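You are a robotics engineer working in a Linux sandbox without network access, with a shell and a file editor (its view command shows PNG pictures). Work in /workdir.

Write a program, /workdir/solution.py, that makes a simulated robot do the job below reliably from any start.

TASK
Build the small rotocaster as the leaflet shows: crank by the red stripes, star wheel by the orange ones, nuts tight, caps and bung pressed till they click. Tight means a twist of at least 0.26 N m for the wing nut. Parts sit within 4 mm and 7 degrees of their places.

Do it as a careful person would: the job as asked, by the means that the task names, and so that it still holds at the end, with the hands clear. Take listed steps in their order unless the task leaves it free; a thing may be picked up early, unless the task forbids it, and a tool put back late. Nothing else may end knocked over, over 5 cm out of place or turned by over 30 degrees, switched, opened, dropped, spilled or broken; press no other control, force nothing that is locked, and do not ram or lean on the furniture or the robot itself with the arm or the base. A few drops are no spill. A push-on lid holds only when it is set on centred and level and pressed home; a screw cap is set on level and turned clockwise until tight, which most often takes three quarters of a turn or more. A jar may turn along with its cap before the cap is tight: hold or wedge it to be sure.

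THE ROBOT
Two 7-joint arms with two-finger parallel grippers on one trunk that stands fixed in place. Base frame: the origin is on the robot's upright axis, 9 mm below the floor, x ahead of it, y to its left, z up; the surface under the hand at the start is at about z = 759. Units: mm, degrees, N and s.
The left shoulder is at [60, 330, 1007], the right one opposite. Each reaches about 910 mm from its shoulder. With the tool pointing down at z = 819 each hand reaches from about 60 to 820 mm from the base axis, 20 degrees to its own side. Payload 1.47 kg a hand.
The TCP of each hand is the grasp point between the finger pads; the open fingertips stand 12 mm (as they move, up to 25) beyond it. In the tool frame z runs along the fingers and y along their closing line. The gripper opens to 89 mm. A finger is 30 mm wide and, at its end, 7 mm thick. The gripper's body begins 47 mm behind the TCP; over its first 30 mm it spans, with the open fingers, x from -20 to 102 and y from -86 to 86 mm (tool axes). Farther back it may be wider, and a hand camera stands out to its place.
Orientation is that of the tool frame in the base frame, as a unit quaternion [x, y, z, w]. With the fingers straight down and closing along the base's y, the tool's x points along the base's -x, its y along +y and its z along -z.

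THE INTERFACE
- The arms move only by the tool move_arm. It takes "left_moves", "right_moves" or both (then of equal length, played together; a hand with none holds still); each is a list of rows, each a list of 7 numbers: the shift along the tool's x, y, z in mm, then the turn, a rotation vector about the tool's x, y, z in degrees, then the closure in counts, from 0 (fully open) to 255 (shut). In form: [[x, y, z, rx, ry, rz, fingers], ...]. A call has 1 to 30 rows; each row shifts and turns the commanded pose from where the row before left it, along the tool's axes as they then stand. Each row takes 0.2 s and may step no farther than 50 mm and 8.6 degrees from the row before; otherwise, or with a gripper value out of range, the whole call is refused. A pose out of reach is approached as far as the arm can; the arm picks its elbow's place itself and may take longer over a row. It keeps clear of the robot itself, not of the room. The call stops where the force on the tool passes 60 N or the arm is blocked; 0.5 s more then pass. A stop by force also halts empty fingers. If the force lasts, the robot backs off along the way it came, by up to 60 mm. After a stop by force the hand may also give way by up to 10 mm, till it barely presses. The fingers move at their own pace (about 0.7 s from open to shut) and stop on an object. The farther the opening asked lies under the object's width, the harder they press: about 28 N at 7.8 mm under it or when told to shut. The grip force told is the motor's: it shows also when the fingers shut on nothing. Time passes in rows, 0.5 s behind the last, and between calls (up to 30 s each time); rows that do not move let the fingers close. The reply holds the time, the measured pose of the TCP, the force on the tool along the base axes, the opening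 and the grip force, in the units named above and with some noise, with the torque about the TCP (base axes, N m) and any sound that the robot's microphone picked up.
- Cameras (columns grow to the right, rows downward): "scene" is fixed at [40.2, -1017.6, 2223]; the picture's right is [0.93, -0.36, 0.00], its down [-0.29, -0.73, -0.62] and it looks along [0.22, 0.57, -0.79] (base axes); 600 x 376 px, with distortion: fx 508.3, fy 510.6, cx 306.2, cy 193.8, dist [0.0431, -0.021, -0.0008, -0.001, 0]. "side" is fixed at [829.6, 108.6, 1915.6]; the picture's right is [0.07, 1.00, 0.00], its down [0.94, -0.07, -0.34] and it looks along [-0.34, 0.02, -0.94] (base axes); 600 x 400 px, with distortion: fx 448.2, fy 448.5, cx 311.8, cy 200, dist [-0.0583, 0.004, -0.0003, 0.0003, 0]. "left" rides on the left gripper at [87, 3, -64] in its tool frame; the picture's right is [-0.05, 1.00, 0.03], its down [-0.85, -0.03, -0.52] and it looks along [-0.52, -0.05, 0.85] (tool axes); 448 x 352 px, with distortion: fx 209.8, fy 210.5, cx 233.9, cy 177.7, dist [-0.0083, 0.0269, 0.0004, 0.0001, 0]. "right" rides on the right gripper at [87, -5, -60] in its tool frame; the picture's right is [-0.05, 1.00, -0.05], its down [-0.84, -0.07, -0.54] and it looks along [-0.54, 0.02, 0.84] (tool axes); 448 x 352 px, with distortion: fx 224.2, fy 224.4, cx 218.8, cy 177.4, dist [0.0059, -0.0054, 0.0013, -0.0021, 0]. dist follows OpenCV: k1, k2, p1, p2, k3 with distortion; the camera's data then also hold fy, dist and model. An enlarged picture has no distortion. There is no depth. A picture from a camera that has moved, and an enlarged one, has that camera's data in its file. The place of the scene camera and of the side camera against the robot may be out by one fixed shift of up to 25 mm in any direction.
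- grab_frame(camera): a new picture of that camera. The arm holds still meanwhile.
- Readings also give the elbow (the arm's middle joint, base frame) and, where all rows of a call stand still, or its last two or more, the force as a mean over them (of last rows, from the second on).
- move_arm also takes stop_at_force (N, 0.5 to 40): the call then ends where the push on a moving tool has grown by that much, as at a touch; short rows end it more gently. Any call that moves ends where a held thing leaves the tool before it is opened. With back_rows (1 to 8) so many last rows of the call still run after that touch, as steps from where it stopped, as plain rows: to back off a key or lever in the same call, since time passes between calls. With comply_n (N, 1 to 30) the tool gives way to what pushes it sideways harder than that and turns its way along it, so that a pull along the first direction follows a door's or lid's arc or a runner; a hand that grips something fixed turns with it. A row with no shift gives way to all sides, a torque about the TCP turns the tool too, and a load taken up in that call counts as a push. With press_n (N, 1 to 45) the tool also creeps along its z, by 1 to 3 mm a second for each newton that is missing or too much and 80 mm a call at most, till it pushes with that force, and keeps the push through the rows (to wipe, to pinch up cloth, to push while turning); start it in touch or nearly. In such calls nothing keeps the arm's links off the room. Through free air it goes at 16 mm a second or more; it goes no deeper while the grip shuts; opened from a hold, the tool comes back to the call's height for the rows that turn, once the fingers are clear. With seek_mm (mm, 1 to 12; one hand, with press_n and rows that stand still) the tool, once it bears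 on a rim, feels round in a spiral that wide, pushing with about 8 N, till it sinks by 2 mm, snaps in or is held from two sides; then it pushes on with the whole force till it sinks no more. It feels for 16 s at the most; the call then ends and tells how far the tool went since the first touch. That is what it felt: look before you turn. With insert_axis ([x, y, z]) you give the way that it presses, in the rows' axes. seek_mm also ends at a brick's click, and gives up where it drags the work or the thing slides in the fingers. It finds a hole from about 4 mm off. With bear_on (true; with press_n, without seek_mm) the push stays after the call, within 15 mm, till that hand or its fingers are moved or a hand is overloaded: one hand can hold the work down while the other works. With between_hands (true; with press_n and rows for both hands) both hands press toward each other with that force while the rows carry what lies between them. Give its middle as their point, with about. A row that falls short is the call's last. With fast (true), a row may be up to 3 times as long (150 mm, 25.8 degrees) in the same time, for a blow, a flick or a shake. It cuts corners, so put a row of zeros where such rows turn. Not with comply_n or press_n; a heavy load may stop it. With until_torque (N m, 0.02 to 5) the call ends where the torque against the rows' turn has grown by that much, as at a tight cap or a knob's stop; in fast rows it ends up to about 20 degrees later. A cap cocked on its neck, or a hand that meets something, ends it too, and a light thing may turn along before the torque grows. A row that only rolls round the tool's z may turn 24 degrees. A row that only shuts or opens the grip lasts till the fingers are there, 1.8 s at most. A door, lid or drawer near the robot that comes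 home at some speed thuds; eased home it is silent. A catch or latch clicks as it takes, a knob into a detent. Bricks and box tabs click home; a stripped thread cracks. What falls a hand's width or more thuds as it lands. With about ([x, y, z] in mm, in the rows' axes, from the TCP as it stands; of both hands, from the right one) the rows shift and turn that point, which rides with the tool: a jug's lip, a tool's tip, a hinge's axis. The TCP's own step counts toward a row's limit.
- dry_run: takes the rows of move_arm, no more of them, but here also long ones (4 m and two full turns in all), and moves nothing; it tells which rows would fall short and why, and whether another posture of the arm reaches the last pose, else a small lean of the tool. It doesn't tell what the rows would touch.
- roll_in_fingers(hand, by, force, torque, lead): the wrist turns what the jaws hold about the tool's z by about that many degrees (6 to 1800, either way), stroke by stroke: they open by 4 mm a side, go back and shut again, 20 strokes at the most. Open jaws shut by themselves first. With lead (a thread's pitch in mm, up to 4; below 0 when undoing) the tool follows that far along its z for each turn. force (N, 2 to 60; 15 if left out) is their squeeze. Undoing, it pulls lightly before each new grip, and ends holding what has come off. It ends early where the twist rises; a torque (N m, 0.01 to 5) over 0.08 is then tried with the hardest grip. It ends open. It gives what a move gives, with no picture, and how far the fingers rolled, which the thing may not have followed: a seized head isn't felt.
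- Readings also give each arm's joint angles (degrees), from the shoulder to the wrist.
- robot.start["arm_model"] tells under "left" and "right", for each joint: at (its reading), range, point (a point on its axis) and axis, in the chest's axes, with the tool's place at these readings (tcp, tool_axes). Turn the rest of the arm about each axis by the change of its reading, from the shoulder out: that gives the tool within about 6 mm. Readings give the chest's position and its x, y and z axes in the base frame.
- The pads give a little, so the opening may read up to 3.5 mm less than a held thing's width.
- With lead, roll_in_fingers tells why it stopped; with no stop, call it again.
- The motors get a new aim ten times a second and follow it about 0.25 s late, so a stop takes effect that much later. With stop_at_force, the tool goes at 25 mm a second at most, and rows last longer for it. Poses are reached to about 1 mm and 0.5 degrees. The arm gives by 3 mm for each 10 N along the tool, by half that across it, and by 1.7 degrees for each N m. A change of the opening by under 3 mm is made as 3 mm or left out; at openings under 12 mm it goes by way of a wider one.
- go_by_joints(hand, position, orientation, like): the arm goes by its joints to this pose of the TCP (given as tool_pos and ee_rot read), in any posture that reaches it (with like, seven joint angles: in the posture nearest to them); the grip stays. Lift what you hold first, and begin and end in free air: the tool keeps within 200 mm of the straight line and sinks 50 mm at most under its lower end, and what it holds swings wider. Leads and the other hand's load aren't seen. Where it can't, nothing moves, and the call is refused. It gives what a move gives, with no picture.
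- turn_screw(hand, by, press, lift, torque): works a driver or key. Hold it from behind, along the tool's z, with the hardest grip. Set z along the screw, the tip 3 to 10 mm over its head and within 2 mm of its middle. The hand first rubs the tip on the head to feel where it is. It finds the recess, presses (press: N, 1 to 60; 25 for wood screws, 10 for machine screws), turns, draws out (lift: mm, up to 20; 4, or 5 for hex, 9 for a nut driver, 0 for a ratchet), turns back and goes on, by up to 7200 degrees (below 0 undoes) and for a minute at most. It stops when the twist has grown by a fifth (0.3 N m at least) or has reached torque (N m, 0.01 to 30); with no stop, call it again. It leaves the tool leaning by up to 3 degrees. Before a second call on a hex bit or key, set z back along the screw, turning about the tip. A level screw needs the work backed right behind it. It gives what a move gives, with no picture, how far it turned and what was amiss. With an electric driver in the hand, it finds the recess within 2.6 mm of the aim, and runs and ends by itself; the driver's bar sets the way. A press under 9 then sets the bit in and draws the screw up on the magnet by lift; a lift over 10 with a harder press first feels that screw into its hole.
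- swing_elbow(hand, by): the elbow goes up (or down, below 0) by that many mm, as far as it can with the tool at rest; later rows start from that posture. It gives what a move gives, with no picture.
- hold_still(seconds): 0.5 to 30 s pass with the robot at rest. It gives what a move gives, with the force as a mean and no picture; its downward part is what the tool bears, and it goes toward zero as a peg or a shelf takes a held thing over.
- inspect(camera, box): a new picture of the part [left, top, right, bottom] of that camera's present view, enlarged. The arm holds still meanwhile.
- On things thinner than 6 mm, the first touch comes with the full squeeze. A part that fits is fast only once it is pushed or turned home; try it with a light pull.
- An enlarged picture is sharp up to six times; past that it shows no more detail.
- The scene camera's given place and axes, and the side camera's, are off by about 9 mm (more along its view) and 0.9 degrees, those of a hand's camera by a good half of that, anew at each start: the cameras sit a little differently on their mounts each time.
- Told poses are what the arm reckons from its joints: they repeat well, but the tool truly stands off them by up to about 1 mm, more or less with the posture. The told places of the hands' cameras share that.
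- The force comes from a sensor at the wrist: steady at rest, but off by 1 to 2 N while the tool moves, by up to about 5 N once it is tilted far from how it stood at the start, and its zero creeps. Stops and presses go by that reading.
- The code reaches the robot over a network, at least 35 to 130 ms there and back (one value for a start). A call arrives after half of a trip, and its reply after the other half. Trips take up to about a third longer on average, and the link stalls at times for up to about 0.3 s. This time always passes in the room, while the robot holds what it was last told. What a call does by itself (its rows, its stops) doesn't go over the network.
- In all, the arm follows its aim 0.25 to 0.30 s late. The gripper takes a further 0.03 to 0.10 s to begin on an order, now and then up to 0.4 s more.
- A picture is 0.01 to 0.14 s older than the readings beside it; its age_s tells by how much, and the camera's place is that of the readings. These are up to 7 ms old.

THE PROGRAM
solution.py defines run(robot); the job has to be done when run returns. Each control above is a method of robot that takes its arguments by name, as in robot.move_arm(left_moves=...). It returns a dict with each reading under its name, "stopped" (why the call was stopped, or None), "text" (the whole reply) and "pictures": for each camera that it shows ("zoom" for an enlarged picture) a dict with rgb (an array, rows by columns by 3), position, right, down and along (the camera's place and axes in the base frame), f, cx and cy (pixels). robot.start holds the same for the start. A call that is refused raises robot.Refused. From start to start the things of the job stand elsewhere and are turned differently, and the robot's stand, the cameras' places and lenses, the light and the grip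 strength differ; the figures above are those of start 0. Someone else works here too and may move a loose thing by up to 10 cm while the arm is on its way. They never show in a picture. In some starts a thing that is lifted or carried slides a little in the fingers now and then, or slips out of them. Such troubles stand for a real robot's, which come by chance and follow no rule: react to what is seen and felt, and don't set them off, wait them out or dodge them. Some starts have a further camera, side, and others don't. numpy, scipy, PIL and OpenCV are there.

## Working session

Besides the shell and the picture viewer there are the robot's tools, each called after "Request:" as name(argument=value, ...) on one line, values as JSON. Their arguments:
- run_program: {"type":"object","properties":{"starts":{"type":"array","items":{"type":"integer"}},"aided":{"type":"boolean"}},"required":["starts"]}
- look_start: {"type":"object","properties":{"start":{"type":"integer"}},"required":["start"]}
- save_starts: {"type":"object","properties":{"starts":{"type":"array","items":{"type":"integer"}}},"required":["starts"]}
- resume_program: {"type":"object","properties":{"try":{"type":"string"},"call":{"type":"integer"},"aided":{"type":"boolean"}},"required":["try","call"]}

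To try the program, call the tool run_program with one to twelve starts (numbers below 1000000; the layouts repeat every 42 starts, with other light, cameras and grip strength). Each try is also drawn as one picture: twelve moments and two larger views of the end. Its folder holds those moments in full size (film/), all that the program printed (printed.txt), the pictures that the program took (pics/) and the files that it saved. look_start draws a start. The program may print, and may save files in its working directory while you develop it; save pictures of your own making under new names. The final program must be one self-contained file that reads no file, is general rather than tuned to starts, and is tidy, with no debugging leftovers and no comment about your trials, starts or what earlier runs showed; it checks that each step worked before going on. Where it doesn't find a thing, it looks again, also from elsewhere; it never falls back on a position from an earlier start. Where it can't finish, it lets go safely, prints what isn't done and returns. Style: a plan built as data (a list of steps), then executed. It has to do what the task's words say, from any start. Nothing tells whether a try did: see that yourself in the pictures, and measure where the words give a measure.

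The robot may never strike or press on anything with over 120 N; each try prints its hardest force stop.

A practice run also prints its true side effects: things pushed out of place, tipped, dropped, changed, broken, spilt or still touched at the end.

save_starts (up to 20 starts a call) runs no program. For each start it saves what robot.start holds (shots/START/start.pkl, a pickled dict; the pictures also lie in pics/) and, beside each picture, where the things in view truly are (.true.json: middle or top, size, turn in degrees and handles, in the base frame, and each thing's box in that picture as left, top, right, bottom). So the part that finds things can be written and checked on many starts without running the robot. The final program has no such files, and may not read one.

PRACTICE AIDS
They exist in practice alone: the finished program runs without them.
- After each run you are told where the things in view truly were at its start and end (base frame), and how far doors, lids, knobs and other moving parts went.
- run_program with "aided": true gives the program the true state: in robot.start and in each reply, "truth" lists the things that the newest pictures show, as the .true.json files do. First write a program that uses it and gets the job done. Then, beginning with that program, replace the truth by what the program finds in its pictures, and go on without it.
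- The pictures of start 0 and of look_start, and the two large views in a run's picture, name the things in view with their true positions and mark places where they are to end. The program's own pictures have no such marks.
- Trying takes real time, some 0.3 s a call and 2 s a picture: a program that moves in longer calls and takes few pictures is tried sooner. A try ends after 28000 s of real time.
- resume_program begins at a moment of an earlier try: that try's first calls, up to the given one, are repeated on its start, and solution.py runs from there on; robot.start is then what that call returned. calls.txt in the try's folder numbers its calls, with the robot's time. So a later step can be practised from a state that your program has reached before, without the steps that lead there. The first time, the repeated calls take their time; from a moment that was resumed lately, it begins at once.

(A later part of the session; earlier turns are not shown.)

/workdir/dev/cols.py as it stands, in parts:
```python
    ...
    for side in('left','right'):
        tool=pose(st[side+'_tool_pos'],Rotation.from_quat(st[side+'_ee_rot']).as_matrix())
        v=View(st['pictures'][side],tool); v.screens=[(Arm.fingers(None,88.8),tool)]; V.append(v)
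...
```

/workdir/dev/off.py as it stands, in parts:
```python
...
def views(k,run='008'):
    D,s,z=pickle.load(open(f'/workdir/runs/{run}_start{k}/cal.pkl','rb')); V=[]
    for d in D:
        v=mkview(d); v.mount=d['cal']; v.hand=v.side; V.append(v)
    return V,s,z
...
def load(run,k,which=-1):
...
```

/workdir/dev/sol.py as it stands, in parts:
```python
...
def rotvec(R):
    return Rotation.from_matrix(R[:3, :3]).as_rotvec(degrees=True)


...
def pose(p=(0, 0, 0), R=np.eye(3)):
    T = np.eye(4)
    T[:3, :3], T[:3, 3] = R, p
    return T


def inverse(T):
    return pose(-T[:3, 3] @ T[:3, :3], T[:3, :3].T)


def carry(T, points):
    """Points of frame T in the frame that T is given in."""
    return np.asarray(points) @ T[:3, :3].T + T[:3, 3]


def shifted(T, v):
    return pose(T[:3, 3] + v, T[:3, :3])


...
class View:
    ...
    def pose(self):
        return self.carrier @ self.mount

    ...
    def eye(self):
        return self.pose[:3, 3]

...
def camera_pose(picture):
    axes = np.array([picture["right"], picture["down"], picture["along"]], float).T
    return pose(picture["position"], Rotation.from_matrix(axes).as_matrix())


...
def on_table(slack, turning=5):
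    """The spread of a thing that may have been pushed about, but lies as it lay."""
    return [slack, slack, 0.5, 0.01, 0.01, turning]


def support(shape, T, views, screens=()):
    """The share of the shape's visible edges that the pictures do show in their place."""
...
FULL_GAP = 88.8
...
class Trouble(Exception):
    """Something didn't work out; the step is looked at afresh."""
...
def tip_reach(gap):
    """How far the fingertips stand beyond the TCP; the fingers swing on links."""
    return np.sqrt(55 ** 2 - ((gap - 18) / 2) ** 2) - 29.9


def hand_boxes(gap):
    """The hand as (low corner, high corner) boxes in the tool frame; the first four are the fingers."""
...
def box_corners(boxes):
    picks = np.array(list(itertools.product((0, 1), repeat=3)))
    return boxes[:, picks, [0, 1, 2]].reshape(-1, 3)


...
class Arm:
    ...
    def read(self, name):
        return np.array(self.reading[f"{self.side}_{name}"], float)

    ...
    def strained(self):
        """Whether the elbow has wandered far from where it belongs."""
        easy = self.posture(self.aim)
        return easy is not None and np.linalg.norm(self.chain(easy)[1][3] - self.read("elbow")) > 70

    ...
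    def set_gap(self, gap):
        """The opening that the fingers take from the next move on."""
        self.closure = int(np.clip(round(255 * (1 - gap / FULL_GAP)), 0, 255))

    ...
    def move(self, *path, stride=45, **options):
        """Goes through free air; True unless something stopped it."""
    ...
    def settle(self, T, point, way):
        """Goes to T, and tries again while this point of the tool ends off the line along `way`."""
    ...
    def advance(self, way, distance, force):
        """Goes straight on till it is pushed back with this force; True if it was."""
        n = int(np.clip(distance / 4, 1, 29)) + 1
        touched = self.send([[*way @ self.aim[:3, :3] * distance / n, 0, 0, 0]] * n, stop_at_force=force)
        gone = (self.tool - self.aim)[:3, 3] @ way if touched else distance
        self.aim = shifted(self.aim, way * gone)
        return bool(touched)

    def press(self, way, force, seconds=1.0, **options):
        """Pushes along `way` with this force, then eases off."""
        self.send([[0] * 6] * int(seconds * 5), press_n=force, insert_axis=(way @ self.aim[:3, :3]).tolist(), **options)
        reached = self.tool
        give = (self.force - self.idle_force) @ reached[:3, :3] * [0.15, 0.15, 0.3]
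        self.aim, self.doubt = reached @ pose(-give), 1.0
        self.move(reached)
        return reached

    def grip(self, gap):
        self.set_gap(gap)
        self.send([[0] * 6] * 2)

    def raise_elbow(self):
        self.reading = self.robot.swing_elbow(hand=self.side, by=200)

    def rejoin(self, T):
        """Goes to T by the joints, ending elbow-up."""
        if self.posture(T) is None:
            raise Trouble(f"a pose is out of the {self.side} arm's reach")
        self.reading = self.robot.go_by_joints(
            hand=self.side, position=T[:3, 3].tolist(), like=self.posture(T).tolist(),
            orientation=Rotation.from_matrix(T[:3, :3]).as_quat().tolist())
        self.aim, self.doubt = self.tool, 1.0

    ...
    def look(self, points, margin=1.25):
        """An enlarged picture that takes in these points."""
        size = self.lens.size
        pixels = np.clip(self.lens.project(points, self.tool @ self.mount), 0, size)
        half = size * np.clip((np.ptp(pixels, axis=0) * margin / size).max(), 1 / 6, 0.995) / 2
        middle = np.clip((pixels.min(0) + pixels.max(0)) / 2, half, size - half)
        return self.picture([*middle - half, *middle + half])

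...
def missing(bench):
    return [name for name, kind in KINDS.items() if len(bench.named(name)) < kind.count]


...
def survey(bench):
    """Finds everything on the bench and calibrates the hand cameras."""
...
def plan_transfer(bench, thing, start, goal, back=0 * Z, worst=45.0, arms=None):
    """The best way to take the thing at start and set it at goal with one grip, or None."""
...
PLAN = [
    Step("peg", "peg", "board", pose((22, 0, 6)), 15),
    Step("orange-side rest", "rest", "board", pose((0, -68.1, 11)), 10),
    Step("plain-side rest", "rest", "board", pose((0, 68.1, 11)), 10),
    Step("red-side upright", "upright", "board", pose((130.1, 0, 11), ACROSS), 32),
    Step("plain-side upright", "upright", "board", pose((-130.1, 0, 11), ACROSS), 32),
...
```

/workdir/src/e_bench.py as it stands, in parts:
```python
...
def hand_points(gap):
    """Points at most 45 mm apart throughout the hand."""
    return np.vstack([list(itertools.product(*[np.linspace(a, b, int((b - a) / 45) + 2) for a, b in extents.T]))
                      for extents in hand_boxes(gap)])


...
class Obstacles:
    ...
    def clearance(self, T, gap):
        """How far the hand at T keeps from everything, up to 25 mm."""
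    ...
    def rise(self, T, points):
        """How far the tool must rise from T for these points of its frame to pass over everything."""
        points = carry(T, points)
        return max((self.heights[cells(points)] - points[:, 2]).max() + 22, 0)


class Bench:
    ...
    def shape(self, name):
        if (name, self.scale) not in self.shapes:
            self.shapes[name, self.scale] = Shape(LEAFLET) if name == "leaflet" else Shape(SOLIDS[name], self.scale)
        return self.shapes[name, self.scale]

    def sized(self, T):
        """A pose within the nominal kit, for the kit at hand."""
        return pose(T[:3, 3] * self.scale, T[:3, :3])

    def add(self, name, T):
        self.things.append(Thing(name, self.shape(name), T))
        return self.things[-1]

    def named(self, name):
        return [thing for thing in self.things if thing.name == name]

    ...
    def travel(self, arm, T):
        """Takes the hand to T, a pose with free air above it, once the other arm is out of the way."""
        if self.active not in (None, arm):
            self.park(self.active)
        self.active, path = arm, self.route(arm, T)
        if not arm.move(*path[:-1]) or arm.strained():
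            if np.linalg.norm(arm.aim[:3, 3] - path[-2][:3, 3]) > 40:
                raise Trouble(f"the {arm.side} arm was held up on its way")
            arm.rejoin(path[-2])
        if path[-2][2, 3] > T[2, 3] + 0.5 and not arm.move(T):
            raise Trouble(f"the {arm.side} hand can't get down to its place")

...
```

View /workdir/dev/leaf.png

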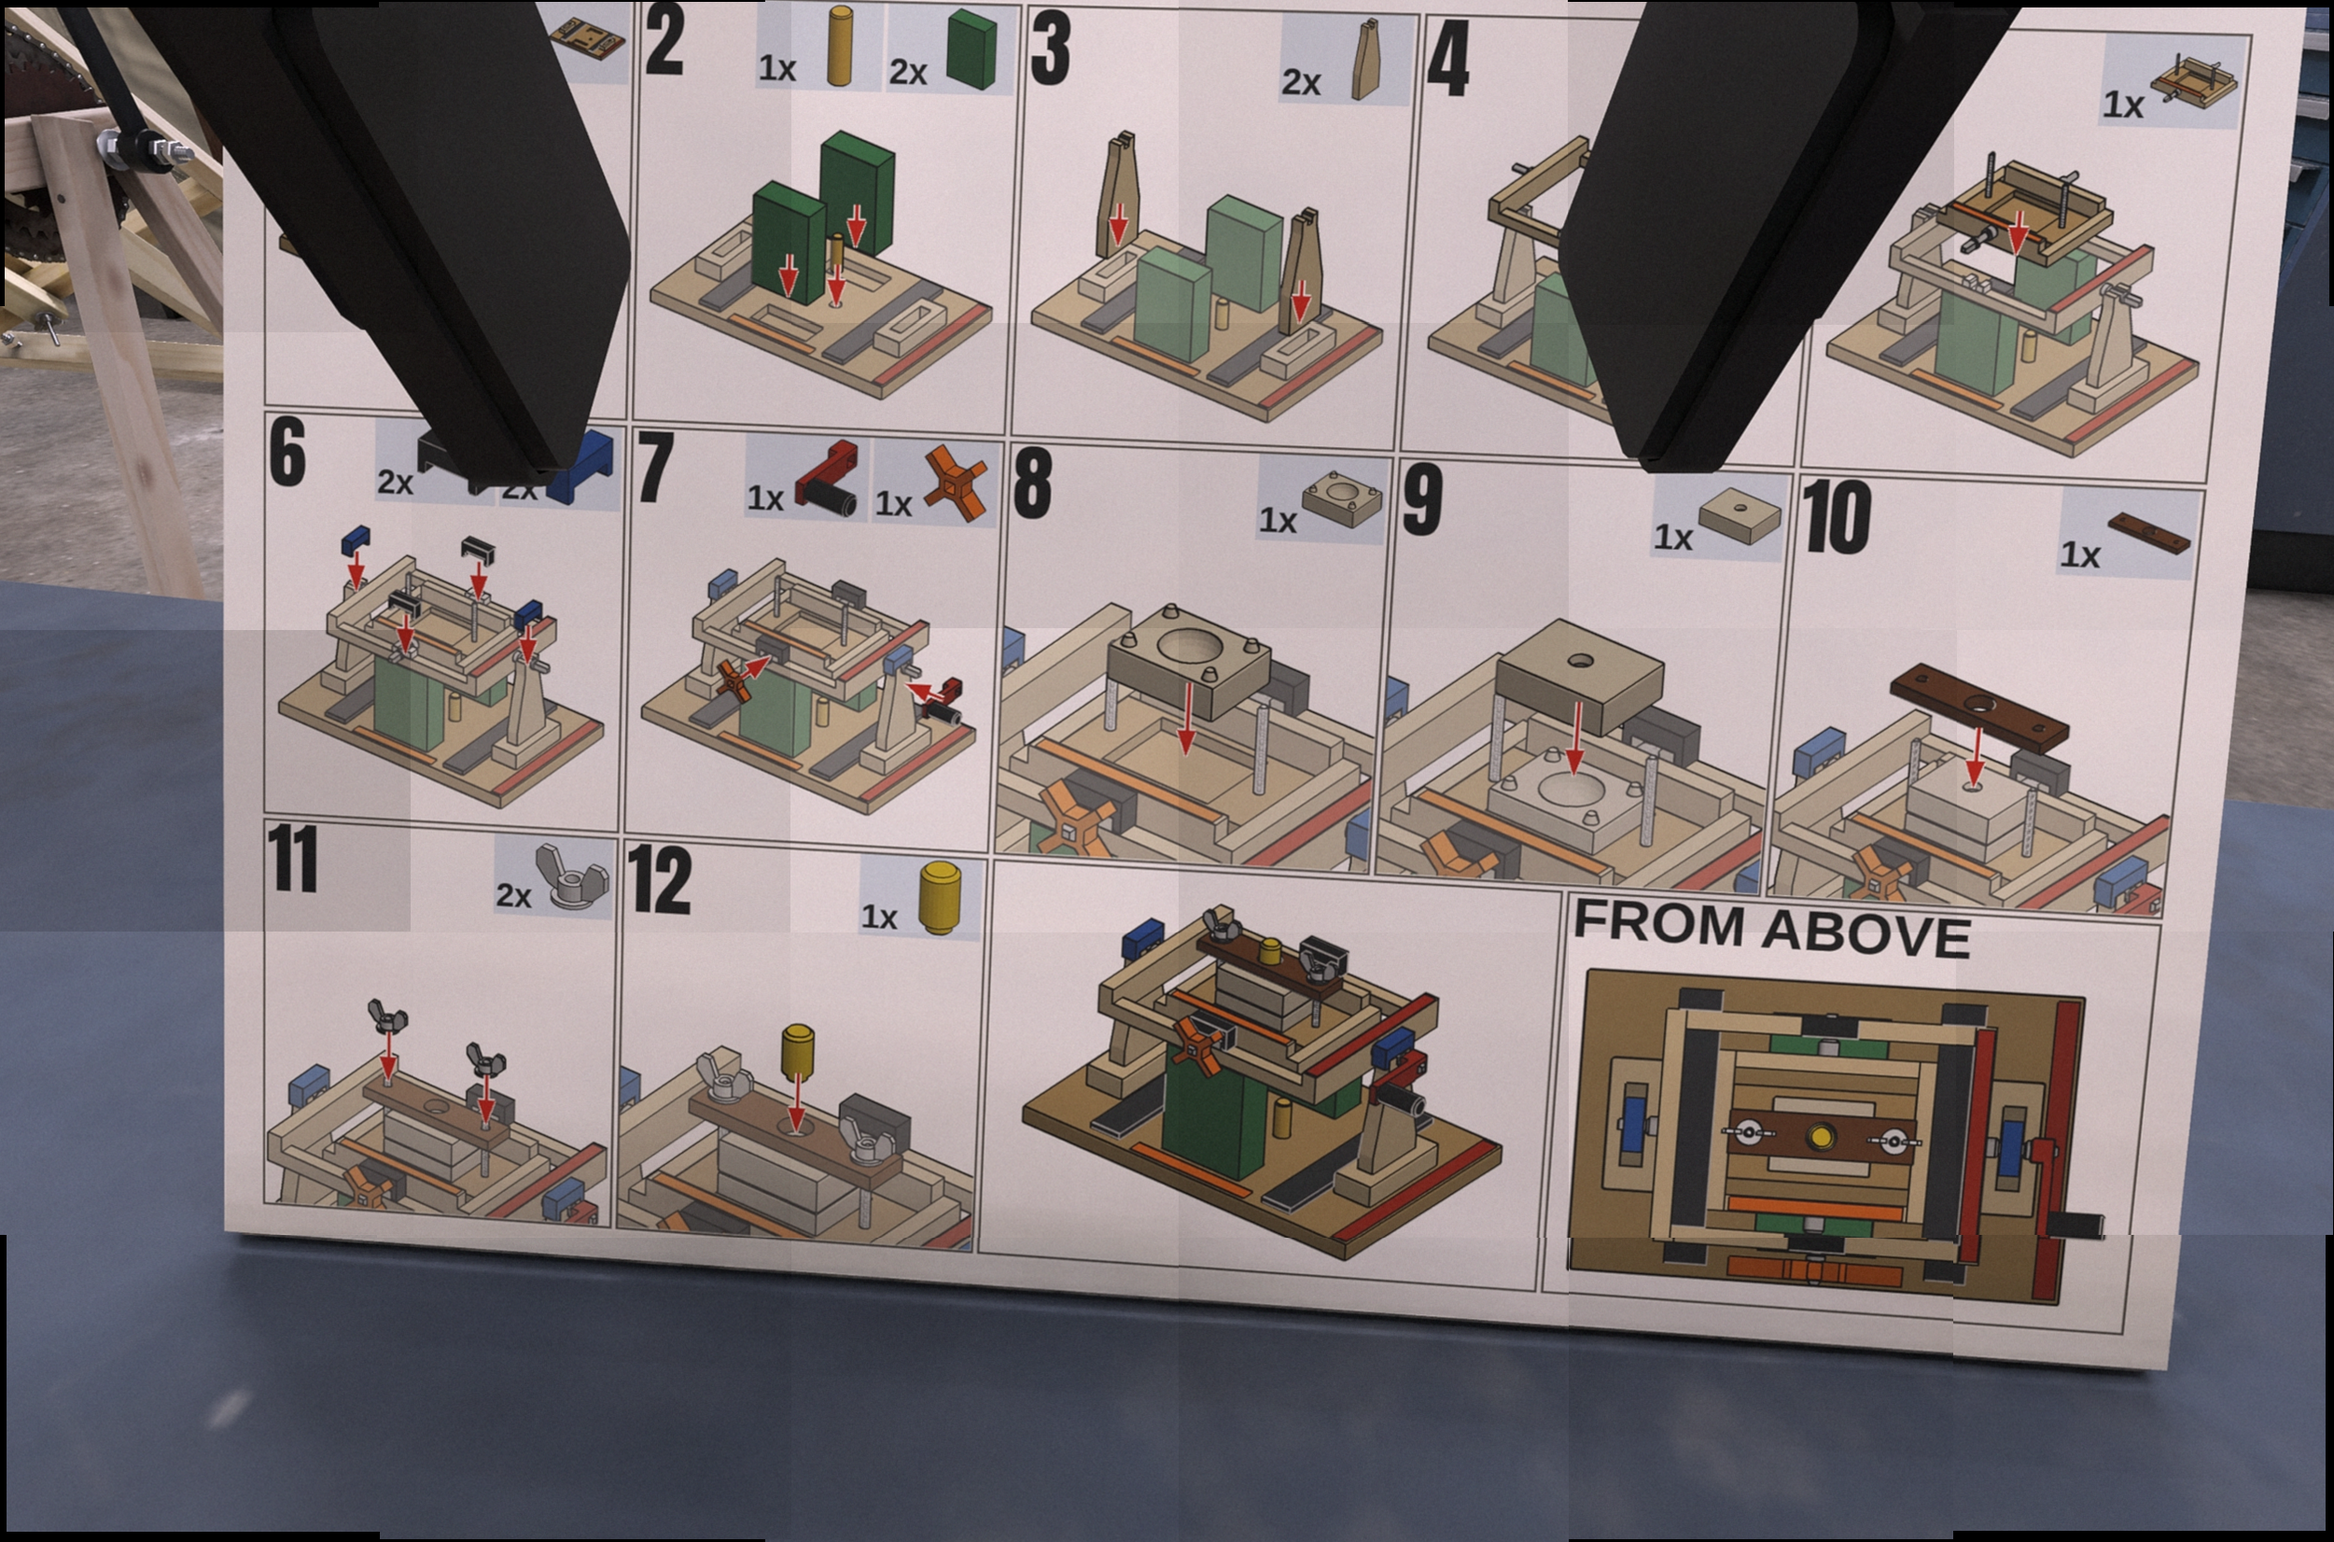

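```bash
cd /workdir && cat dev/build.py dev/log.py dev/t_survey.py dev/off.py dev/plan_all.py dev/sv.py; ls runs/009_start0 runs/009_start0/pics | head -40; head -30 runs/009_start0/calls.txt; head -30 runs/009_start0/log.txt; cat runs/009_start0/printed.txt
```

```text
import glob,sys,os
os.chdir('/workdir')
def text(): return '\n\n'.join(open(f).read() for f in sorted(glob.glob('/workdir/src/*.py')))
if __name__=='__main__':
    t=text()
    open('dev/sol.py','w').write(t)
    for f in sys.argv[1:]: t+='\n\n'+open(f).read()
    open('solution.py','w').write(t)
import pickle,time as _t
_T0=_t.time(); _V=[]
def _log(*a):
    with open('log.txt','a') as f: print(f'[{_t.time()-_T0:.0f}s c{_N[0]} p{len(_V)}]',*a,file=f)
_N=[0]
np.set_printoptions(precision=2,suppress=True,linewidth=200)
_pic=Arm.picture
def _picture(self,window=None):
    v=_pic(self,window); _N[0]+=1; v.number=len(_V)
    _V.append(dict(name='wide' if window is None else 'zoom',side=self.side,K=v.K,rgb=v.rgb.round().clip(0,255).astype(np.uint8),carrier=v.carrier,mount=self.told_mount,cal=self.mount,gap=self.gap))
    return v
Arm.picture=_picture
_send=Arm.send
def _s(self,rows,**o):
    r=_send(self,rows,**o); _N[0]+=1
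    known=('left_','right_','chest','clock','text','pictures','stopped','left joints','right joints','truth')
    extra={k:v for k,v in self.reading.items() if not k.startswith(known)}
    if r or extra or o: _log(' send',self.side,len(rows),o,'->',(r or '')[:150],extra or '',self.tool[:3,3],'F',self.force,'gap',self.gap)
    return r
Arm.send=_s
_rej=Arm.rejoin
def _r(self,T):
    j=self.read('joint angles'); _rej(self,T); _N[0]+=1; _log(' rejoin',self.side,j,'->',self.read('joint angles'))
Arm.rejoin=_r
def _state(b): return dict(things=[(t.name,t.pose,t.built) for t in b.things],placed={k:b.things.index(t) for k,t in b.placed.items() if t in b.things},table=b.table,scale=b.scale,bare=np.float16(b.bare),mounts=[a.mount for a in b.arms],told=[a.told_mount for a in b.arms],call=_N[0],pic=len(_V))
def run(robot):
    b=Bench(robot)
    try:
        survey(b)
        print(round(b.scale,4),round(b.table,1),missing(b),len(_V),round(_t.time()-_T0),round(_t.process_time()))
        for t in b.things: _log(t.name,t.middle,round(getattr(t,'score',0),2),t.pose[2,:3])
        for a in b.arms:
            for g in (88.8,20):
                a.set_gap(g); b.travel(a,a.within_reach(pose(b.placed['board'].middle+Z*200,tool_axes(a.bearing(b.placed['board'].pose))))); a.send([[0]*6]*4); a.look(carry(a.tool,[[16,50,30],[16,-50,30],[-16,0,-10]]) if g>50 else carry(a.tool,[[16,20,30],[16,-20,30],[-16,0,10]]))
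    finally: pickle.dump((_V,[_state(b)]),open('data.pkl','wb'))
import sys; sys.path.insert(0,'/workdir/dev')
from sol import *
from mont import mont
import pickle,json,glob,time
np.set_printoptions(precision=2,suppress=True,linewidth=170)
NAMES={'caster base board':'board','frame rest':'rest','striker peg':'peg','lower mould half':'lower mould','upper mould half':'upper mould','clamp batten':'batten','black bearing cap':'black cap','blue bearing cap':'blue cap'}
def mkview(d):
    v=View.__new__(View); K=d['K']
    View.__init__(v,dict(f=K[0,0],fy=K[1,1],cx=K[0,2]+.5,cy=K[1,2]+.5,rgb=d['rgb']),d['carrier'],d['mount'])
    v.side=d['side']; v.name=d.get('name'); v.screens=[(Arm.fingers(None,d.get('gap',88.8)),v.carrier)]
    return v
def truth(k):
    out=[]
    for f in sorted(glob.glob(f'/workdir/shots/{k}/pics/*.true.json')):
        for t in json.load(open(f))['things']:
            if not any(t['centre']==u['centre'] for u in out): t['name']=NAMES.get(t['name'],t['name']); out.append(t)
    return out
def overlay(v,items,k=1,screens=None):
    im=cv2.resize(v.rgb.clip(0,255).astype(np.uint8)[...,::-1],None,fx=k,fy=k,interpolation=cv2.INTER_CUBIC)
    for sh,T in items:
        i,px,n,o=visible_edges(v,sh,T,[x for x in items if x[1] is not T] if screens is None else screens)
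        for p,oo in zip((px+.5)*k-.5,o): im[int(round(p[1])),int(round(p[0]))]=(0,255,0) if oo else (255,255,0)
    return im[::-1,::-1].copy()
def views(k,run='008'):
    D,s,z=pickle.load(open(f'/workdir/runs/{run}_start{k}/cal.pkl','rb')); V=[]
    for d in D:
        v=mkview(d); v.mount=d['cal']; v.hand=v.side; V.append(v)
    return V,s,z
from types import SimpleNamespace as NS
def fakebench(k): return Bench(NS(start=pickle.load(open(f'/workdir/shots/{k}/start.pkl','rb'))))
def compare(b,k):
    tr=truth(k); o=[]
    for t in b.things:
        e=min([np.linalg.norm((t.middle-u['centre'])[:2]) for u in tr if u['name']==t.name],default=-1)
        o.append(f"{t.name[:7]}:{getattr(t,'score',0):.2f}/{e:.0f}".replace('0.','.').replace('/-1',''))
    print(k,round(b.scale,3),round(b.table,1),missing(b),' '.join(o))
def load(run,k,which=-1):
    D,S=pickle.load(open(f'/workdir/runs/{run:03d}_start{k}/data.pkl','rb')); b=fakebench(k%42 if k%42<20 else 0); s=S[which]
    b.table,b.scale,b.bare=s['table'],s['scale'],np.float32(s['bare'])
    for n,T,built in s['things']: b.add(n,T).built=built
    b.placed={k:b.things[i] for k,i in s['placed'].items()}
    for a,m,t in zip(b.arms,s['mounts'],s['told']): a.mount,a.told_mount=m,t
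    class L(list):
        def __getitem__(self,i):
            if isinstance(i,slice): return [self[j] for j in range(len(D))[i]]
            v=mkview(D[i]); v.arm=b.arms[v.side=='right']; v.mount=v.arm.mount; v.gap=D[i]['gap']; return v
    return b,L(D)
from off import *
def truthbench(k):
    b=fakebench(k); tr=truth(k); bt=tr[0]; b.scale=bt['size'][0]/340; b.table=bt['foot_top_z'][0]
    for t in tr:
        sh=b.shape(t['name']); R=turn(Z*t['yaw'])@turn(X*90*(t['tilt']>45)); T=pose(np.array(t['centre'])-R@sh.middle,R)
        if t['name']=='board': T[2,3]=b.table
        elif t['foot_top_z'][0]<b.table+3: T[2,3]+=b.table-carry(T,sh.vertices)[:,2].min()
        b.add(t['name'],T)
    b.placed['board']=b.things[0]; u=sorted(b.named('upright'),key=lambda t:t.middle[1]); d=unit(u[1].middle-u[0].middle)
    r=b.add('rack',pose([*(u[0].middle-30*b.scale*d)[:2],b.table],turn(Z*heading(d)))); b.add('bung',r.pose@b.sized(IN_RACK[2][1]))
    P=cell_points(0); b.bare=np.float32((P[...,0]>230)&(P[...,0]<1000)&(abs(P[...,1])<720))
    b.add('leaflet',pose([max(750,carry(b.things[0].pose,b.things[0].shape.vertices)[:,0].max()+40),b.things[0].middle[1]+60,b.table]))
    return b
if __name__=='__main__':
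  for k in map(int,sys.argv[1:]):
    b=truthbench(k); o=[]; t0=time.time()
    for s in PLAN:
        host=b.placed[s.host]; goal=host.pose@b.sized(s.at); way=host.pose[:3,:3]@s.way; back=-way*(s.depth+10)*(abs(way[2])<.5)
        c=[t for t in b.named(s.part) if not t.built]
        if not c: b.placed[s.label]=b.add(s.part,goal); b.placed[s.label].built=True; continue
        P=[(plan_transfer(b,t,t.pose,goal,back),t) for t in c]; p,t=min(P,key=lambda x:x[0].cost if x[0] else 99)
        ln=lambda T:round(angle((T@inverse(p.hold))[:3,2],-Z))
        o.append(f"{s.part[:3]}:"+(f"{p.arm.side[0]}{p.cost:.0f}({ln(p.start)},{ln(p.goal)})".replace('(0,0)','') if p else 'NONE'))
        t.pose,t.built=goal,True; b.placed[s.label]=t
    print(k,round(time.time()-t0),' '.join(o),flush=True)
from off import *
import cProfile,pstats
def go(k,run=9):
    _,L=load(run,k); b=fakebench(k); V=L[:22]
    for v in V: v.arm=b.arms[v.side=='right']; v.mount=v.arm.mount
    W=V[:8]; t=time.time(); find_board(b,W); s0=(b.scale,b.table); t1=time.time(); calibrate(b,V); calibrate(b,V); t2=time.time(); map_table(b,W); find_parts(b,W,KINDS)
    compare(b,k); e=[]
    for v in L[-3::2]:
        v.mount=b.arms[v.side=='right'].mount; v.screens=[]; g=v.gap/2; tip=tip_reach(v.gap)
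        sh=Shape(mirrored('y',box(31.8,(g+2,g+7),(tip-41,tip)),box(30,(g,g+2),(tip-40,tip-1))))
        T=fit(sh,v.carrier,[v],[2,2,.01,.01,.01,.01],slack=3,axes=v.carrier[:3,:3]); e.append((inverse(v.carrier)@T)[:2,3])
    print('    ',np.array(s0),truth(k)[0]['size'][0]/339.8,truth(k)[0]['foot_top_z'],np.array(e).ravel(),'t',round(t1-t),round(t2-t1),round(time.time()-t2))
    return b,W
if __name__=='__main__':
    pr=cProfile.Profile(); pr.enable()
    for k in map(int,sys.argv[1:]): go(k)
    pr.disable(); pstats.Stats(pr).sort_stats('cumtime').print_stats('sol.py',22)
runs/009_start0:
calls.txt
data.pkl
film
film.png
log.txt
pics
printed.txt
solution.py

runs/009_start0/pics:
000_left.json
000_left.png
000_right.json
000_right.png
000_scene.json
000_scene.png
000_side.json
000_side.png
008_left.json
008_left.png
010_left.json
010_left.png
013_left.json
013_left.png
015_left.json
015_left.png
019_right.json
019_right.png
021_right.json
021_right.png
025_right.json
025_right.png
027_right.json
027_right.png
030_zoom.json
030_zoom.png
033_zoom.json
033_zoom.png
036_zoom.json
1 1.2 s move_arm
2 4.9 s go_by_joints
3 5.9 s move_arm
4 9.5 s go_by_joints
5 11.7 s move_arm
6 11.8 s grab_frame
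7 14.2 s move_arm
8 14.3 s grab_frame
9 17.0 s move_arm
10 17.1 s grab_frame
11 19.3 s move_arm
12 19.4 s grab_frame
13 23.2 s move_arm
14 25.5 s move_arm
15 25.6 s grab_frame
16 28.0 s move_arm
17 28.1 s grab_frame
18 30.8 s move_arm
19 32.4 s go_by_joints
20 32.4 s grab_frame
21 34.7 s move_arm
22 34.8 s grab_frame
23 69.0 s move_arm
24 69.1 s inspect
25 71.5 s move_arm
26 73.2 s go_by_joints
27 73.3 s inspect
28 75.8 s move_arm
29 75.8 s inspect
30 78.1 s move_arm
[3s c2 p0]  rejoin left [  71.5  -28.7  -40.2  118.   -18.1   84.9 -143.5] -> [-54.  -23.3  -1.2 114.6  -0.4  88.9   2. ]
[5s c4 p0]  rejoin right [  57.8  -23.   -19.6  114.    -7.5   87.8 -140.1] -> [-54.5 -23.4  -0.8 114.6  -0.2  88.7   2. ]
[20s c19 p6]  rejoin right [-23.1  -8.   38.3 118.6  10.2  32.   -7.6] -> [ 15.9  -6.2   0.7 118.7   0.6  31.6  -0.9]
[233s c26 p9]  rejoin right [ 2.1 50.8 51.1 79.  -5.6 68.2 85.1] -> [30.8 39.5  7.1 77.9 28.  72.5 66.5]
[264s c49 p19]  rejoin left [ 67.9  18.7 -65.9 125.4  49.2  71.6  -5.3] -> [  1.6   7.9   4.6 127.3  34.2  60.9   5.3]
[280s c56 p22]  rejoin left [ -2.  -66.  -38.4 160.8 -57.6  51.6  40.3] -> [-45.2 -52.6  -0.5 165.4   0.2  31.2  -0.7]
[648s c88 p38] board [485.12 141.42 782.52] 0 [0. 0. 1.]
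[648s c88 p38] leaflet [846.06 100.66 907.87] 0 [-0.  0.  1.]
[648s c88 p38] rack [ 694.26 -262.67  773.31] 0 [-0. -0.  1.]
[648s c88 p38] outer frame [636.63 528.09 773.89] 0.41 [-0. -0.  1.]
[648s c88 p38] rest [389.66 589.26 815.91] 0.48 [0. 0. 1.]
[648s c88 p38] rest [439.41 517.76 816.07] 0.36 [-0. -0.  1.]
[648s c88 p38] upright [ 695.95 -233.75  834.13] 0.51 [ 0. -0.  1.]
[648s c88 p38] upright [ 695.16 -178.84  833.63] 0.44 [0. 0. 1.]
[648s c88 p38] batten [ 480.   -267.39  765.83] 0.45 [-0. -0.  1.]
[648s c88 p38] crank [595.83 -45.59 768.99] 0.54 [ 0. -0.  1.]
[648s c88 p38] star wheel [ 632.49 -291.56  780.79] 0.52 [-0. -0.  1.]
[648s c88 p38] upper mould [ 479.33 -392.59  772.15] 0.49 [0. 0. 1.]
[648s c88 p38] blue cap [ 584.93 -146.85  767.19] 0.5 [-0.  1.  0.]
[648s c88 p38] blue cap [ 544.65 -329.98  771.26] 0.4 [-0. -0.  1.]
[648s c88 p38] black cap [ 371.94 -108.24  768.3 ] 0.45 [-0.  1.  0.]
[648s c88 p38] black cap [ 633.28 -411.19  767.18] 0.43 [-0.  1. -0.]
[648s c88 p38] wing nut [382.44 343.41 771.08] 0.43 [0. 0. 1.]
[648s c88 p38] wing nut [ 275.21 -573.61  770.87] 0.37 [0. 0. 1.]
[648s c88 p38] inner frame [338.53 313.5  793.66] 0.58 [-0. -0.  1.]
[648s c88 p38] bung [ 694.38 -347.3   794.24] 0.55 [-0. -0.  1.]
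[648s c88 p38] lower mould [ 364.66 -428.72  773.85] 0.49 [-0.  0.  1.]
[648s c88 p38] peg [ 777.08 -296.54  782.28] 0.55 [ 0. -0.  1.]
[668s c90 p38]  rejoin right [ -5.6 -30.6 -35.5 113.9 -17.   92.   19.1] -> [-54.3 -23.2  -0.8 114.6  -0.5  88.8   2. ]
[680s c99 p40]  rejoin right [ 18.1  44.6  52.9  64.8 -34.3  85.5  16.7] -> [47.2 34.   1.1 67.3 -0.7 78.7  0.4]
0.9298 760.9 [] 38 648 360
```

View /workdir/start0/pics/000_side.png

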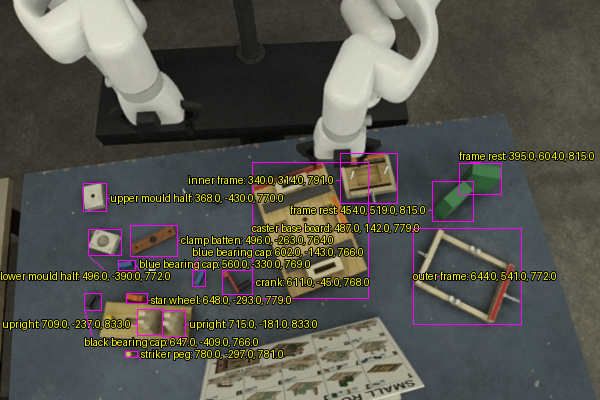

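```bash
cd /workdir && cat > src/h_handling.py <<'EOF'
# ---------------------------------------------------------------------------
# Taking, carrying and setting down
# ---------------------------------------------------------------------------

SEEN = 0.5


def corners(thing, T=None):
    return carry(thing.pose if T is None else T, thing.shape.vertices)


def over(bench, arm, T, least):
    """T, raised by at least so much, and till the hand and its load are above everything."""
    points = hand_points(40)
    if arm.load:
        points = np.vstack([points, carry(arm.hold, arm.load.shape.vertices)])
    return shifted(T, Z * max(bench.obstacles(arm.load).rise(T, points), least))


def sight(bench, arm, thing, spread, slack):
    """Fits a thing to a fresh close picture; returns its pose and how well the picture bears that out."""
    view = arm.look(np.vstack([corners(thing) + offset for offset in slack * np.array([X, -X, Y, -Y])]), 1.1)
    screens = bench.screens(thing)
    T = fit(thing.shape, thing.pose, [view], spread, screens, slack)
    return T, support(thing.shape, T, [view], screens)


def sight_build(bench, arm):
    """Follows the board, with all that is built on it, in case it has been shifted."""
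    board = bench.placed["board"]
    T, score = sight(bench, arm, board, [6, 6, 0.01, 0.01, 0.01, 2], 12)
    if score < SEEN:
        raise Trouble("the board isn't where it was")
    change = T @ inverse(board.pose)
    for thing in bench.placed.values():
        thing.pose = change @ thing.pose


def fit_in_hand(bench, arm, view, slack):
    """Finds how the load sits between the pads."""
    thing, tool = arm.load, view.carrier
    screens, pads = bench.screens(thing), carry(tool, Z * (tip_reach(arm.gap) - 6))
    spread = [slack / 2, 0.5, slack / 4, 0.2, slack / 2, 0.2]
    thing.pose = fit(thing.shape, tool @ arm.hold, [view], spread, screens, slack, tool[:3, :3], pads)
    arm.hold = inverse(tool) @ thing.pose
    return support(thing.shape, thing.pose, [view], screens)


def opening(bench, thing, T, width):
    """The widest useful gap with which the hand has room on its way down to T."""
    obstacles = bench.obstacles(thing)
    gaps = [min(width + extra, FULL_GAP) for extra in (20, 14, 9, 6)]
    return max(gaps, key=lambda gap: min((gap - width) / 2, *(
        obstacles.clearance(shifted(T, Z * up), gap) + 0.01 * gap for up in (4, 15, 35))))


def take(bench, thing, transfer):
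    """Picks a thing up; False if it turns out not to lie where the transfer was planned for."""
    arm, grasp = transfer.arm, transfer.start @ inverse(transfer.hold)
    arm.set_gap(min(transfer.width + 30, FULL_GAP))
    bench.travel(arm, over(bench, arm, grasp, 55))
    T, score = sight(bench, arm, thing, on_table(4), 7)
    if score < SEEN:
        raise Trouble(f"the {thing.name} isn't where it was")
    grasp, thing.pose = T @ inverse(thing.pose) @ grasp, T
    arm.set_gap(opening(bench, thing, grasp, transfer.width))
    fingertips = carry(grasp, box_corners(hand_boxes(transfer.width)[:2]))[:, 2].min()
    drop = corners(thing)[:, 2].max() + 8 - fingertips
    arm.settle(shifted(grasp, Z * drop), Z * 20, -Z)
    if arm.advance(-Z, arm.aim[2, 3] - grasp[2, 3], 7):
        raise Trouble(f"the fingers met something on their way round the {thing.name}")
    arm.grip(0)
    if not -4.5 < arm.gap - transfer.width < 2:
        raise Trouble(f"the fingers missed the {thing.name}")
    offset = carry(inverse(arm.tool), grasp[:3, 3]) * [1, 0, 1]
    arm.load, arm.hold = thing, shifted(transfer.hold, offset)
    arm.move(shifted(arm.aim, Z * 30), stride=10)
    return True


def let_go(bench, arm):
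    thing, arm.load = arm.load, None
    thing.pose = arm.tool @ arm.hold
    arm.grip(opening(bench, thing, arm.tool, arm.gap + 2))
    arm.move(shifted(arm.aim, Z * 20), stride=8)
    arm.move(over(bench, arm, arm.aim, 35))


def insert(bench, step, transfer):
    arm, host, thing = transfer.arm, bench.placed[step.host], transfer.arm.load
    within, depth = inverse(host.pose) @ transfer.goal, step.depth * bench.scale
    way = host.pose[:3, :3] @ step.way

    def short_of_place(host_pose, distance):
        return shifted(host_pose @ within @ inverse(arm.hold), -way * distance)

    bench.travel(arm, over(bench, arm, short_of_place(host.pose, depth + 10), 25))
    thing.pose = arm.tool @ arm.hold
    if fit_in_hand(bench, arm, arm.look(corners(thing), 1.5), 6) < SEEN:
        raise Trouble(f"the {thing.name} has slipped")
    sight_build(bench, arm)
    arm.move(over(bench, arm, short_of_place(host.pose, depth + 5), 25), short_of_place(host.pose, depth + 5), stride=20)
    thing.pose = arm.tool @ arm.hold
    view = arm.look(np.vstack([corners(thing), corners(thing, host.pose @ within)]), 1.5)
    fit_in_hand(bench, arm, view, 2)
    seen = fit(host.shape, host.pose, [view], [1, 1, 0.5, 0.05, 0.05, 0.3], bench.screens(host), 3,
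               pivot=carry(host.pose @ within, thing.shape.middle))
    arm.settle(short_of_place(seen, depth + 3), carry(arm.hold, 0 * Z), way)
    arm.idle_force = arm.force
    home = short_of_place(seen, 0)
    for _ in range(3):
        arm.advance(way, (home - arm.aim)[:3, 3] @ way + 8, 5)
        left = (home - arm.tool)[:3, 3] @ way
        _log("LEFT", step.label, round(left, 2), "of", depth, "M", arm.read("moment"))
        if left < depth - 3:
            break
        arm.press(way, 10, seek_mm=3)
    return home, way
EOF
python3 - <<'EOF'
import re
p='/workdir/src/e_bench.py'; s=open(p).read()
old=s[s.index("        if not arm.move(*path[:-1]) or arm.strained():"):s.index("        if path[-2][2, 3] > T[2, 3]")]
new='''        if not arm.move(*path[:-1]):
            if np.linalg.norm(arm.aim[:3, 3] - path[-2][:3, 3]) > 40:
                raise Trouble(f"the {arm.side} arm was held up on its way")
            arm.rejoin(path[-2])
        if arm.strained():
            arm.raise_elbow()
'''
open(p,'w').write(s.replace(old,new))
EOF
cat > dev/log.py <<'EOF'
import pickle,time as _t,traceback as _tb,os as _os,re as _re
_T0=_t.time(); _V=[]; _S=[]; _N=[0]
def _log(*a):
    with open('log.txt','a') as f: print(f'[{_t.time()-_T0:.0f}s c{_N[0]} p{len(_V)}]',*[round(float(x),2) if isinstance(x,(float,np.floating)) else x for x in a],file=f)
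np.set_printoptions(precision=2,suppress=True,linewidth=200)
class _Robot:
    def __init__(s,r,start): s.r=r; s.start=start; s.Refused=r.Refused
    def __getattr__(s,n):
        def f(**k):
            try: o=getattr(s.r,n)(**k)
            except s.Refused as e: _log(' REFUSED',n,str(e)[:200]); raise
            _N[0]+=1
            with open('texts.txt','a') as g: print(_N[0],n,{a:b for a,b in k.items() if 'moves' not in a},'\n',o['text'],file=g)
            if 'truth' in o: s.truth=o['truth']
            if n in('grab_frame','inspect'): return o
            side=k.get('hand') or ('left' if 'left_moves' in k else 'right')
            known=('left_','right_','chest','clock','text','pictures','stopped','left joints','right joints','truth')
            extra={a:str(v)[:170] for a,v in o.items() if not a.startswith(known)}
            opt={a:b for a,b in k.items() if 'moves' not in a and a not in('hand','insert_axis','position','like','orientation')}
            if o.get('stopped') or extra or opt or n!='move_arm':
                _log('  ',n[:4],side[0],opt,'->',(o.get('stopped') or '')[:110],extra or '',np.array(o[side+'_tool_pos']),'F',np.array(o[side+'_contact_force']),'M',np.array(o[side+'_moment']),'g',o[side+'_finger_gap'])
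            return o
        return f
_pic=Arm.picture
def _picture(self,window=None):
    v=_pic(self,window); v.number=len(_V)
    _V.append(dict(name='wide' if window is None else 'zoom',side=self.side,K=v.K,rgb=v.rgb.round().clip(0,255).astype(np.uint8),carrier=v.carrier,mount=self.told_mount,cal=self.mount,gap=self.gap,things=[(t.name,t.pose) for t in _B[0].things],fits=[]))
    return v
Arm.picture=_picture
_fit=fit
def fit(shape,T,views,spread,screens=(),slack=0.0,axes=np.eye(3),pivot=None):
    U=_fit(shape,T,views,spread,screens,slack,axes,pivot)
    if _S and len(views)<3 and _V[views[-1].number]['name']=='zoom':
        name=[k[0] for k,s in _B[0].shapes.items() if s is shape]; name=name[0] if name else '?'
        p=carry(T,shape.middle) if pivot is None else pivot; R=views[-1].carrier[:3,:3]
        _V[views[-1].number]['fits'].append((name,T,U))
        _log('   fit',name,(carry(U@inverse(T),p)-p)@R,rotvec(U@inverse(T))@R,'sup',support(shape,U,views,screens))
    return U
_B=[None]
def _state(b,label=''):
    ix=lambda t: b.things.index(t) if t in b.things else None
    _S.append(dict(label=label,things=[(t.name,t.pose,t.built) for t in b.things],placed={k:ix(t) for k,t in b.placed.items() if t in b.things},table=b.table,scale=b.scale,bare=np.float16(b.bare),mounts=[a.mount for a in b.arms],told=[a.told_mount for a in b.arms],arms=[(a.aim,a.closure,ix(a.load),a.hold,{k:v for k,v in a.reading.items() if k not in('pictures',)}) for a in b.arms],active=b.active and b.active.side,call=_N[0],pic=len(_V)))
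    _log('== STATE',label)
def _begin(robot,resume=None):
    start=robot.start
    if resume: start=pickle.load(open(f'/workdir/runs/{resume[0]}/start.pkl','rb'))
    pickle.dump(dict(start),open('start.pkl','wb'))
    b=_B[0]=Bench(_Robot(robot,start))
    if resume:
        s=[s for s in pickle.load(open(f'/workdir/runs/{resume[0]}/states.pkl','rb')) if s['call']==resume[1]][-1]
        b.table,b.scale,b.bare=s['table'],s['scale'],np.float32(s['bare']); _N[0]=s['call']
        for n,T,built in s['things']: b.add(n,T).built=built
        b.placed={k:b.things[i] for k,i in s['placed'].items()}
        for a,m,(aim,cl,ld,hold,rd) in zip(b.arms,s['mounts'],s['arms']):
            a.mount,a.aim,a.closure,a.load,a.hold,a.reading=m,aim,cl,None if ld is None else b.things[ld],hold,rd
            if a.side==s['active']: b.active=a
    return b
def _end():
    pickle.dump((_V,_S),open('data.pkl','wb')); pickle.dump(_S,open('states.pkl','wb')); print('real',round(_t.time()-_T0),'cpu',round(_t.process_time()),'calls',_N[0],'pics',len(_V))
EOF
cat > dev/t1.py <<'EOF'
RESUME=None; UPTO=7
def run(robot):
    b=_begin(robot,RESUME)
    try:
        if not RESUME:
            survey(b); _log(b.scale,b.table,missing(b))
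        for step in PLAN[:UPTO]:
            if step.label in b.placed: continue
            _state(b,step.label)
            host=b.placed[step.host]; goal=host.pose@b.sized(step.at); way=host.pose[:3,:3]@step.way; back=-way*(step.depth+10)*(abs(way[2])<.5)
            P=[(plan_transfer(b,t,t.pose,goal,back),t) for t in b.named(step.part) if not t.built]; p,t=min(P,key=lambda x:x[0].cost if x[0] else 99)
            _log('plan',p.arm.side,p.cost)
            take(b,t,p); home,way=insert(b,step,p); arm=p.arm
            r=arm.press(way,14); _log('pressed: left',(home-r)[:3,3]@way)
            let_go(b,arm); T,sc=sight(b,arm,t,[1,1,2,1,1,1],3); t.pose=T; t.built=True; b.placed[step.label]=t
            rel=inverse(b.placed['board'].pose)@T; _log('ON BOARD',carry(rel,t.shape.middle)/b.scale,'bottom',carry(rel,t.shape.vertices)[:,2].min()/b.scale)
    except Exception: _log(_tb.format_exc()); print(_tb.format_exc()[-400:])
    finally: _state(b,'end'); _end()
EOF
python3 dev/build.py dev/log.py dev/t1.py && python3 -c "import solution"
```

```text
(no output)
```

Request:
run_program(starts=[1,4], aided=true)

```text
start 1: the program ran to its end; ended at 509 s after 262 calls; force stops 0; side effects: rc inner is still touched; picture: runs/010_start1/film.png
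truly, at the start (base frame, mm): caster base board middle [493.0, 49.0, 780.0], turned -176.0 degrees; upright middle [761.0, -223.0, 842.0], turned 167.0 degrees; frame rest middle [283.0, 529.0, 821.0], turned -141.0 degrees; upright middle [747.0, -286.0, 842.0], turned 167.0 degrees; frame rest middle [384.0, 608.0, 821.0], turned 81.0 degrees; striker peg middle [276.0, -259.0, 782.0], turned -90.0 degrees; outer frame middle [629.0, 454.0, 772.0], turned -178.0 degrees; inner frame middle [355.0, 375.0, 794.0], turned 16.0 degrees; star wheel middle [733.0, -350.0, 800.0], turned 77.0 degrees; crank middle [433.0, -187.0, 767.0], turned -134.0 degrees; lower mould half middle [478.0, -514.0, 772.0], turned 158.0 degrees; upper mould half middle [659.0, -547.0, 769.0], turned 8.0 degrees; clamp batten middle [371.0, -364.0, 763.0], turned -169.0 degrees; black bearing cap middle [562.0, -234.0, 768.0], turned -59.0 degrees; black bearing cap middle [335.0, -277.0, 765.0], turned 166.0 degrees; blue bearing cap middle [627.0, -267.0, 765.0], turned -7.0 degrees
truly, at the end (base frame, mm): caster base board middle [494.0, 49.0, 780.0], turned -176.0 degrees; upright middle [633.0, 58.0, 843.0], turned -86.0 degrees; frame rest middle [503.0, -24.0, 836.0], turned 4.0 degrees; upright middle [358.0, -17.0, 830.0], turned -87.0 degrees; frame rest middle [489.0, 122.0, 831.0], turned -176.0 degrees; striker peg middle [470.0, 47.0, 790.0], turned 87.0 degrees; outer frame middle [484.0, 49.0, 916.0], turned -176.0 degrees; inner frame middle [355.0, 375.0, 794.0], turned 16.0 degrees; star wheel middle [742.0, -295.0, 800.0], turned 98.0 degrees; crank middle [433.0, -187.0, 767.0], turned -134.0 degrees; lower mould half middle [478.0, -514.0, 772.0], turned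 158.0 degrees; upper mould half middle [659.0, -547.0, 769.0], turned 8.0 degrees; clamp batten middle [371.0, -364.0, 763.0], turned -169.0 degrees; black bearing cap middle [562.0, -234.0, 768.0], turned -59.0 degrees; black bearing cap middle [335.0, -277.0, 765.0], turned 166.0 degrees; blue bearing cap middle [627.0, -267.0, 765.0], turned -7.0 degrees
Traceback (most recent call last):
  File "solution.py", line 1645, in run
    take(b,t,p); home,way=insert(b,step,p); arm=p.arm
    ~~~~^^^^^^^
  File "solution.py", line 1491, in take
    raise Trouble(f"the fingers met something on their way round the {thing.name}")
<run_path>.Trouble: the fingers met something on their way round the inner frame

real 381 cpu 39 calls 262 pics 65

start 4: the program ran to its end; ended at 460 s after 238 calls; force stops 0; side effects: none; picture: runs/010_start4/film.png
truly, at the start (base frame, mm): caster base board middle [530.0, 176.0, 776.0], turned -177.0 degrees; upright middle [733.0, -143.0, 832.0], turned -169.0 degrees; frame rest middle [372.0, 546.0, 813.0], turned -62.0 degrees; upright middle [744.0, -200.0, 832.0], turned -169.0 degrees; frame rest middle [392.0, 630.0, 813.0], turned -41.0 degrees; striker peg middle [831.0, -396.0, 778.0], turned 99.0 degrees; outer frame middle [794.0, 514.0, 769.0], turned -67.0 degrees; inner frame middle [401.0, 373.0, 789.0], turned -88.0 degrees; star wheel middle [646.0, -322.0, 776.0], turned 107.0 degrees; crank middle [442.0, -497.0, 764.0], turned 144.0 degrees; lower mould half middle [751.0, -38.0, 768.0], turned -21.0 degrees; upper mould half middle [402.0, -307.0, 766.0], turned 131.0 degrees; clamp batten middle [462.0, -114.0, 760.0], turned 53.0 degrees; blue bearing cap middle [358.0, -115.0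, 762.0], turned -105.0 degrees; blue bearing cap middle [467.0, -212.0, 762.0], turned -138.0 degrees; black bearing cap middle [651.0, -62.0, 762.0], turned 137.0 degrees
truly, at the end (base frame, mm): caster base board middle [524.0, 172.0, 776.0], turned -176.0 degrees; upright middle [650.0, 180.0, 833.0], turned -86.0 degrees; frame rest middle [529.0, 106.0, 822.0], turned 4.0 degrees; upright middle [398.0, 164.0, 833.0], turned -86.0 degrees; frame rest middle [520.0, 238.0, 822.0], turned -176.0 degrees; striker peg middle [503.0, 171.0, 785.0], turned 78.0 degrees; outer frame middle [515.0, 171.0, 893.0], turned -176.0 degrees; inner frame middle [525.0, 182.0, 913.0], turned -176.0 degrees; star wheel middle [646.0, -322.0, 776.0], turned 107.0 degrees; crank middle [442.0, -497.0, 764.0], turned 144.0 degrees; lower mould half middle [751.0, -38.0, 768.0], turned -21.0 degrees; upper mould half middle [402.0, -307.0, 766.0], turned 131.0 degrees; clamp batten middle [462.0, -114.0, 760.0], turned 53.0 degrees; blue bearing cap middle [358.0, -115.0, 762.0], turned -105.0 degrees; blue bearing cap middle [467.0, -212.0, 762.0], turned -138.0 degrees; black bearing cap middle [651.0, -62.0, 762.0], turned 137.0 degrees
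real 341 cpu 38 calls 238 pics 59
```

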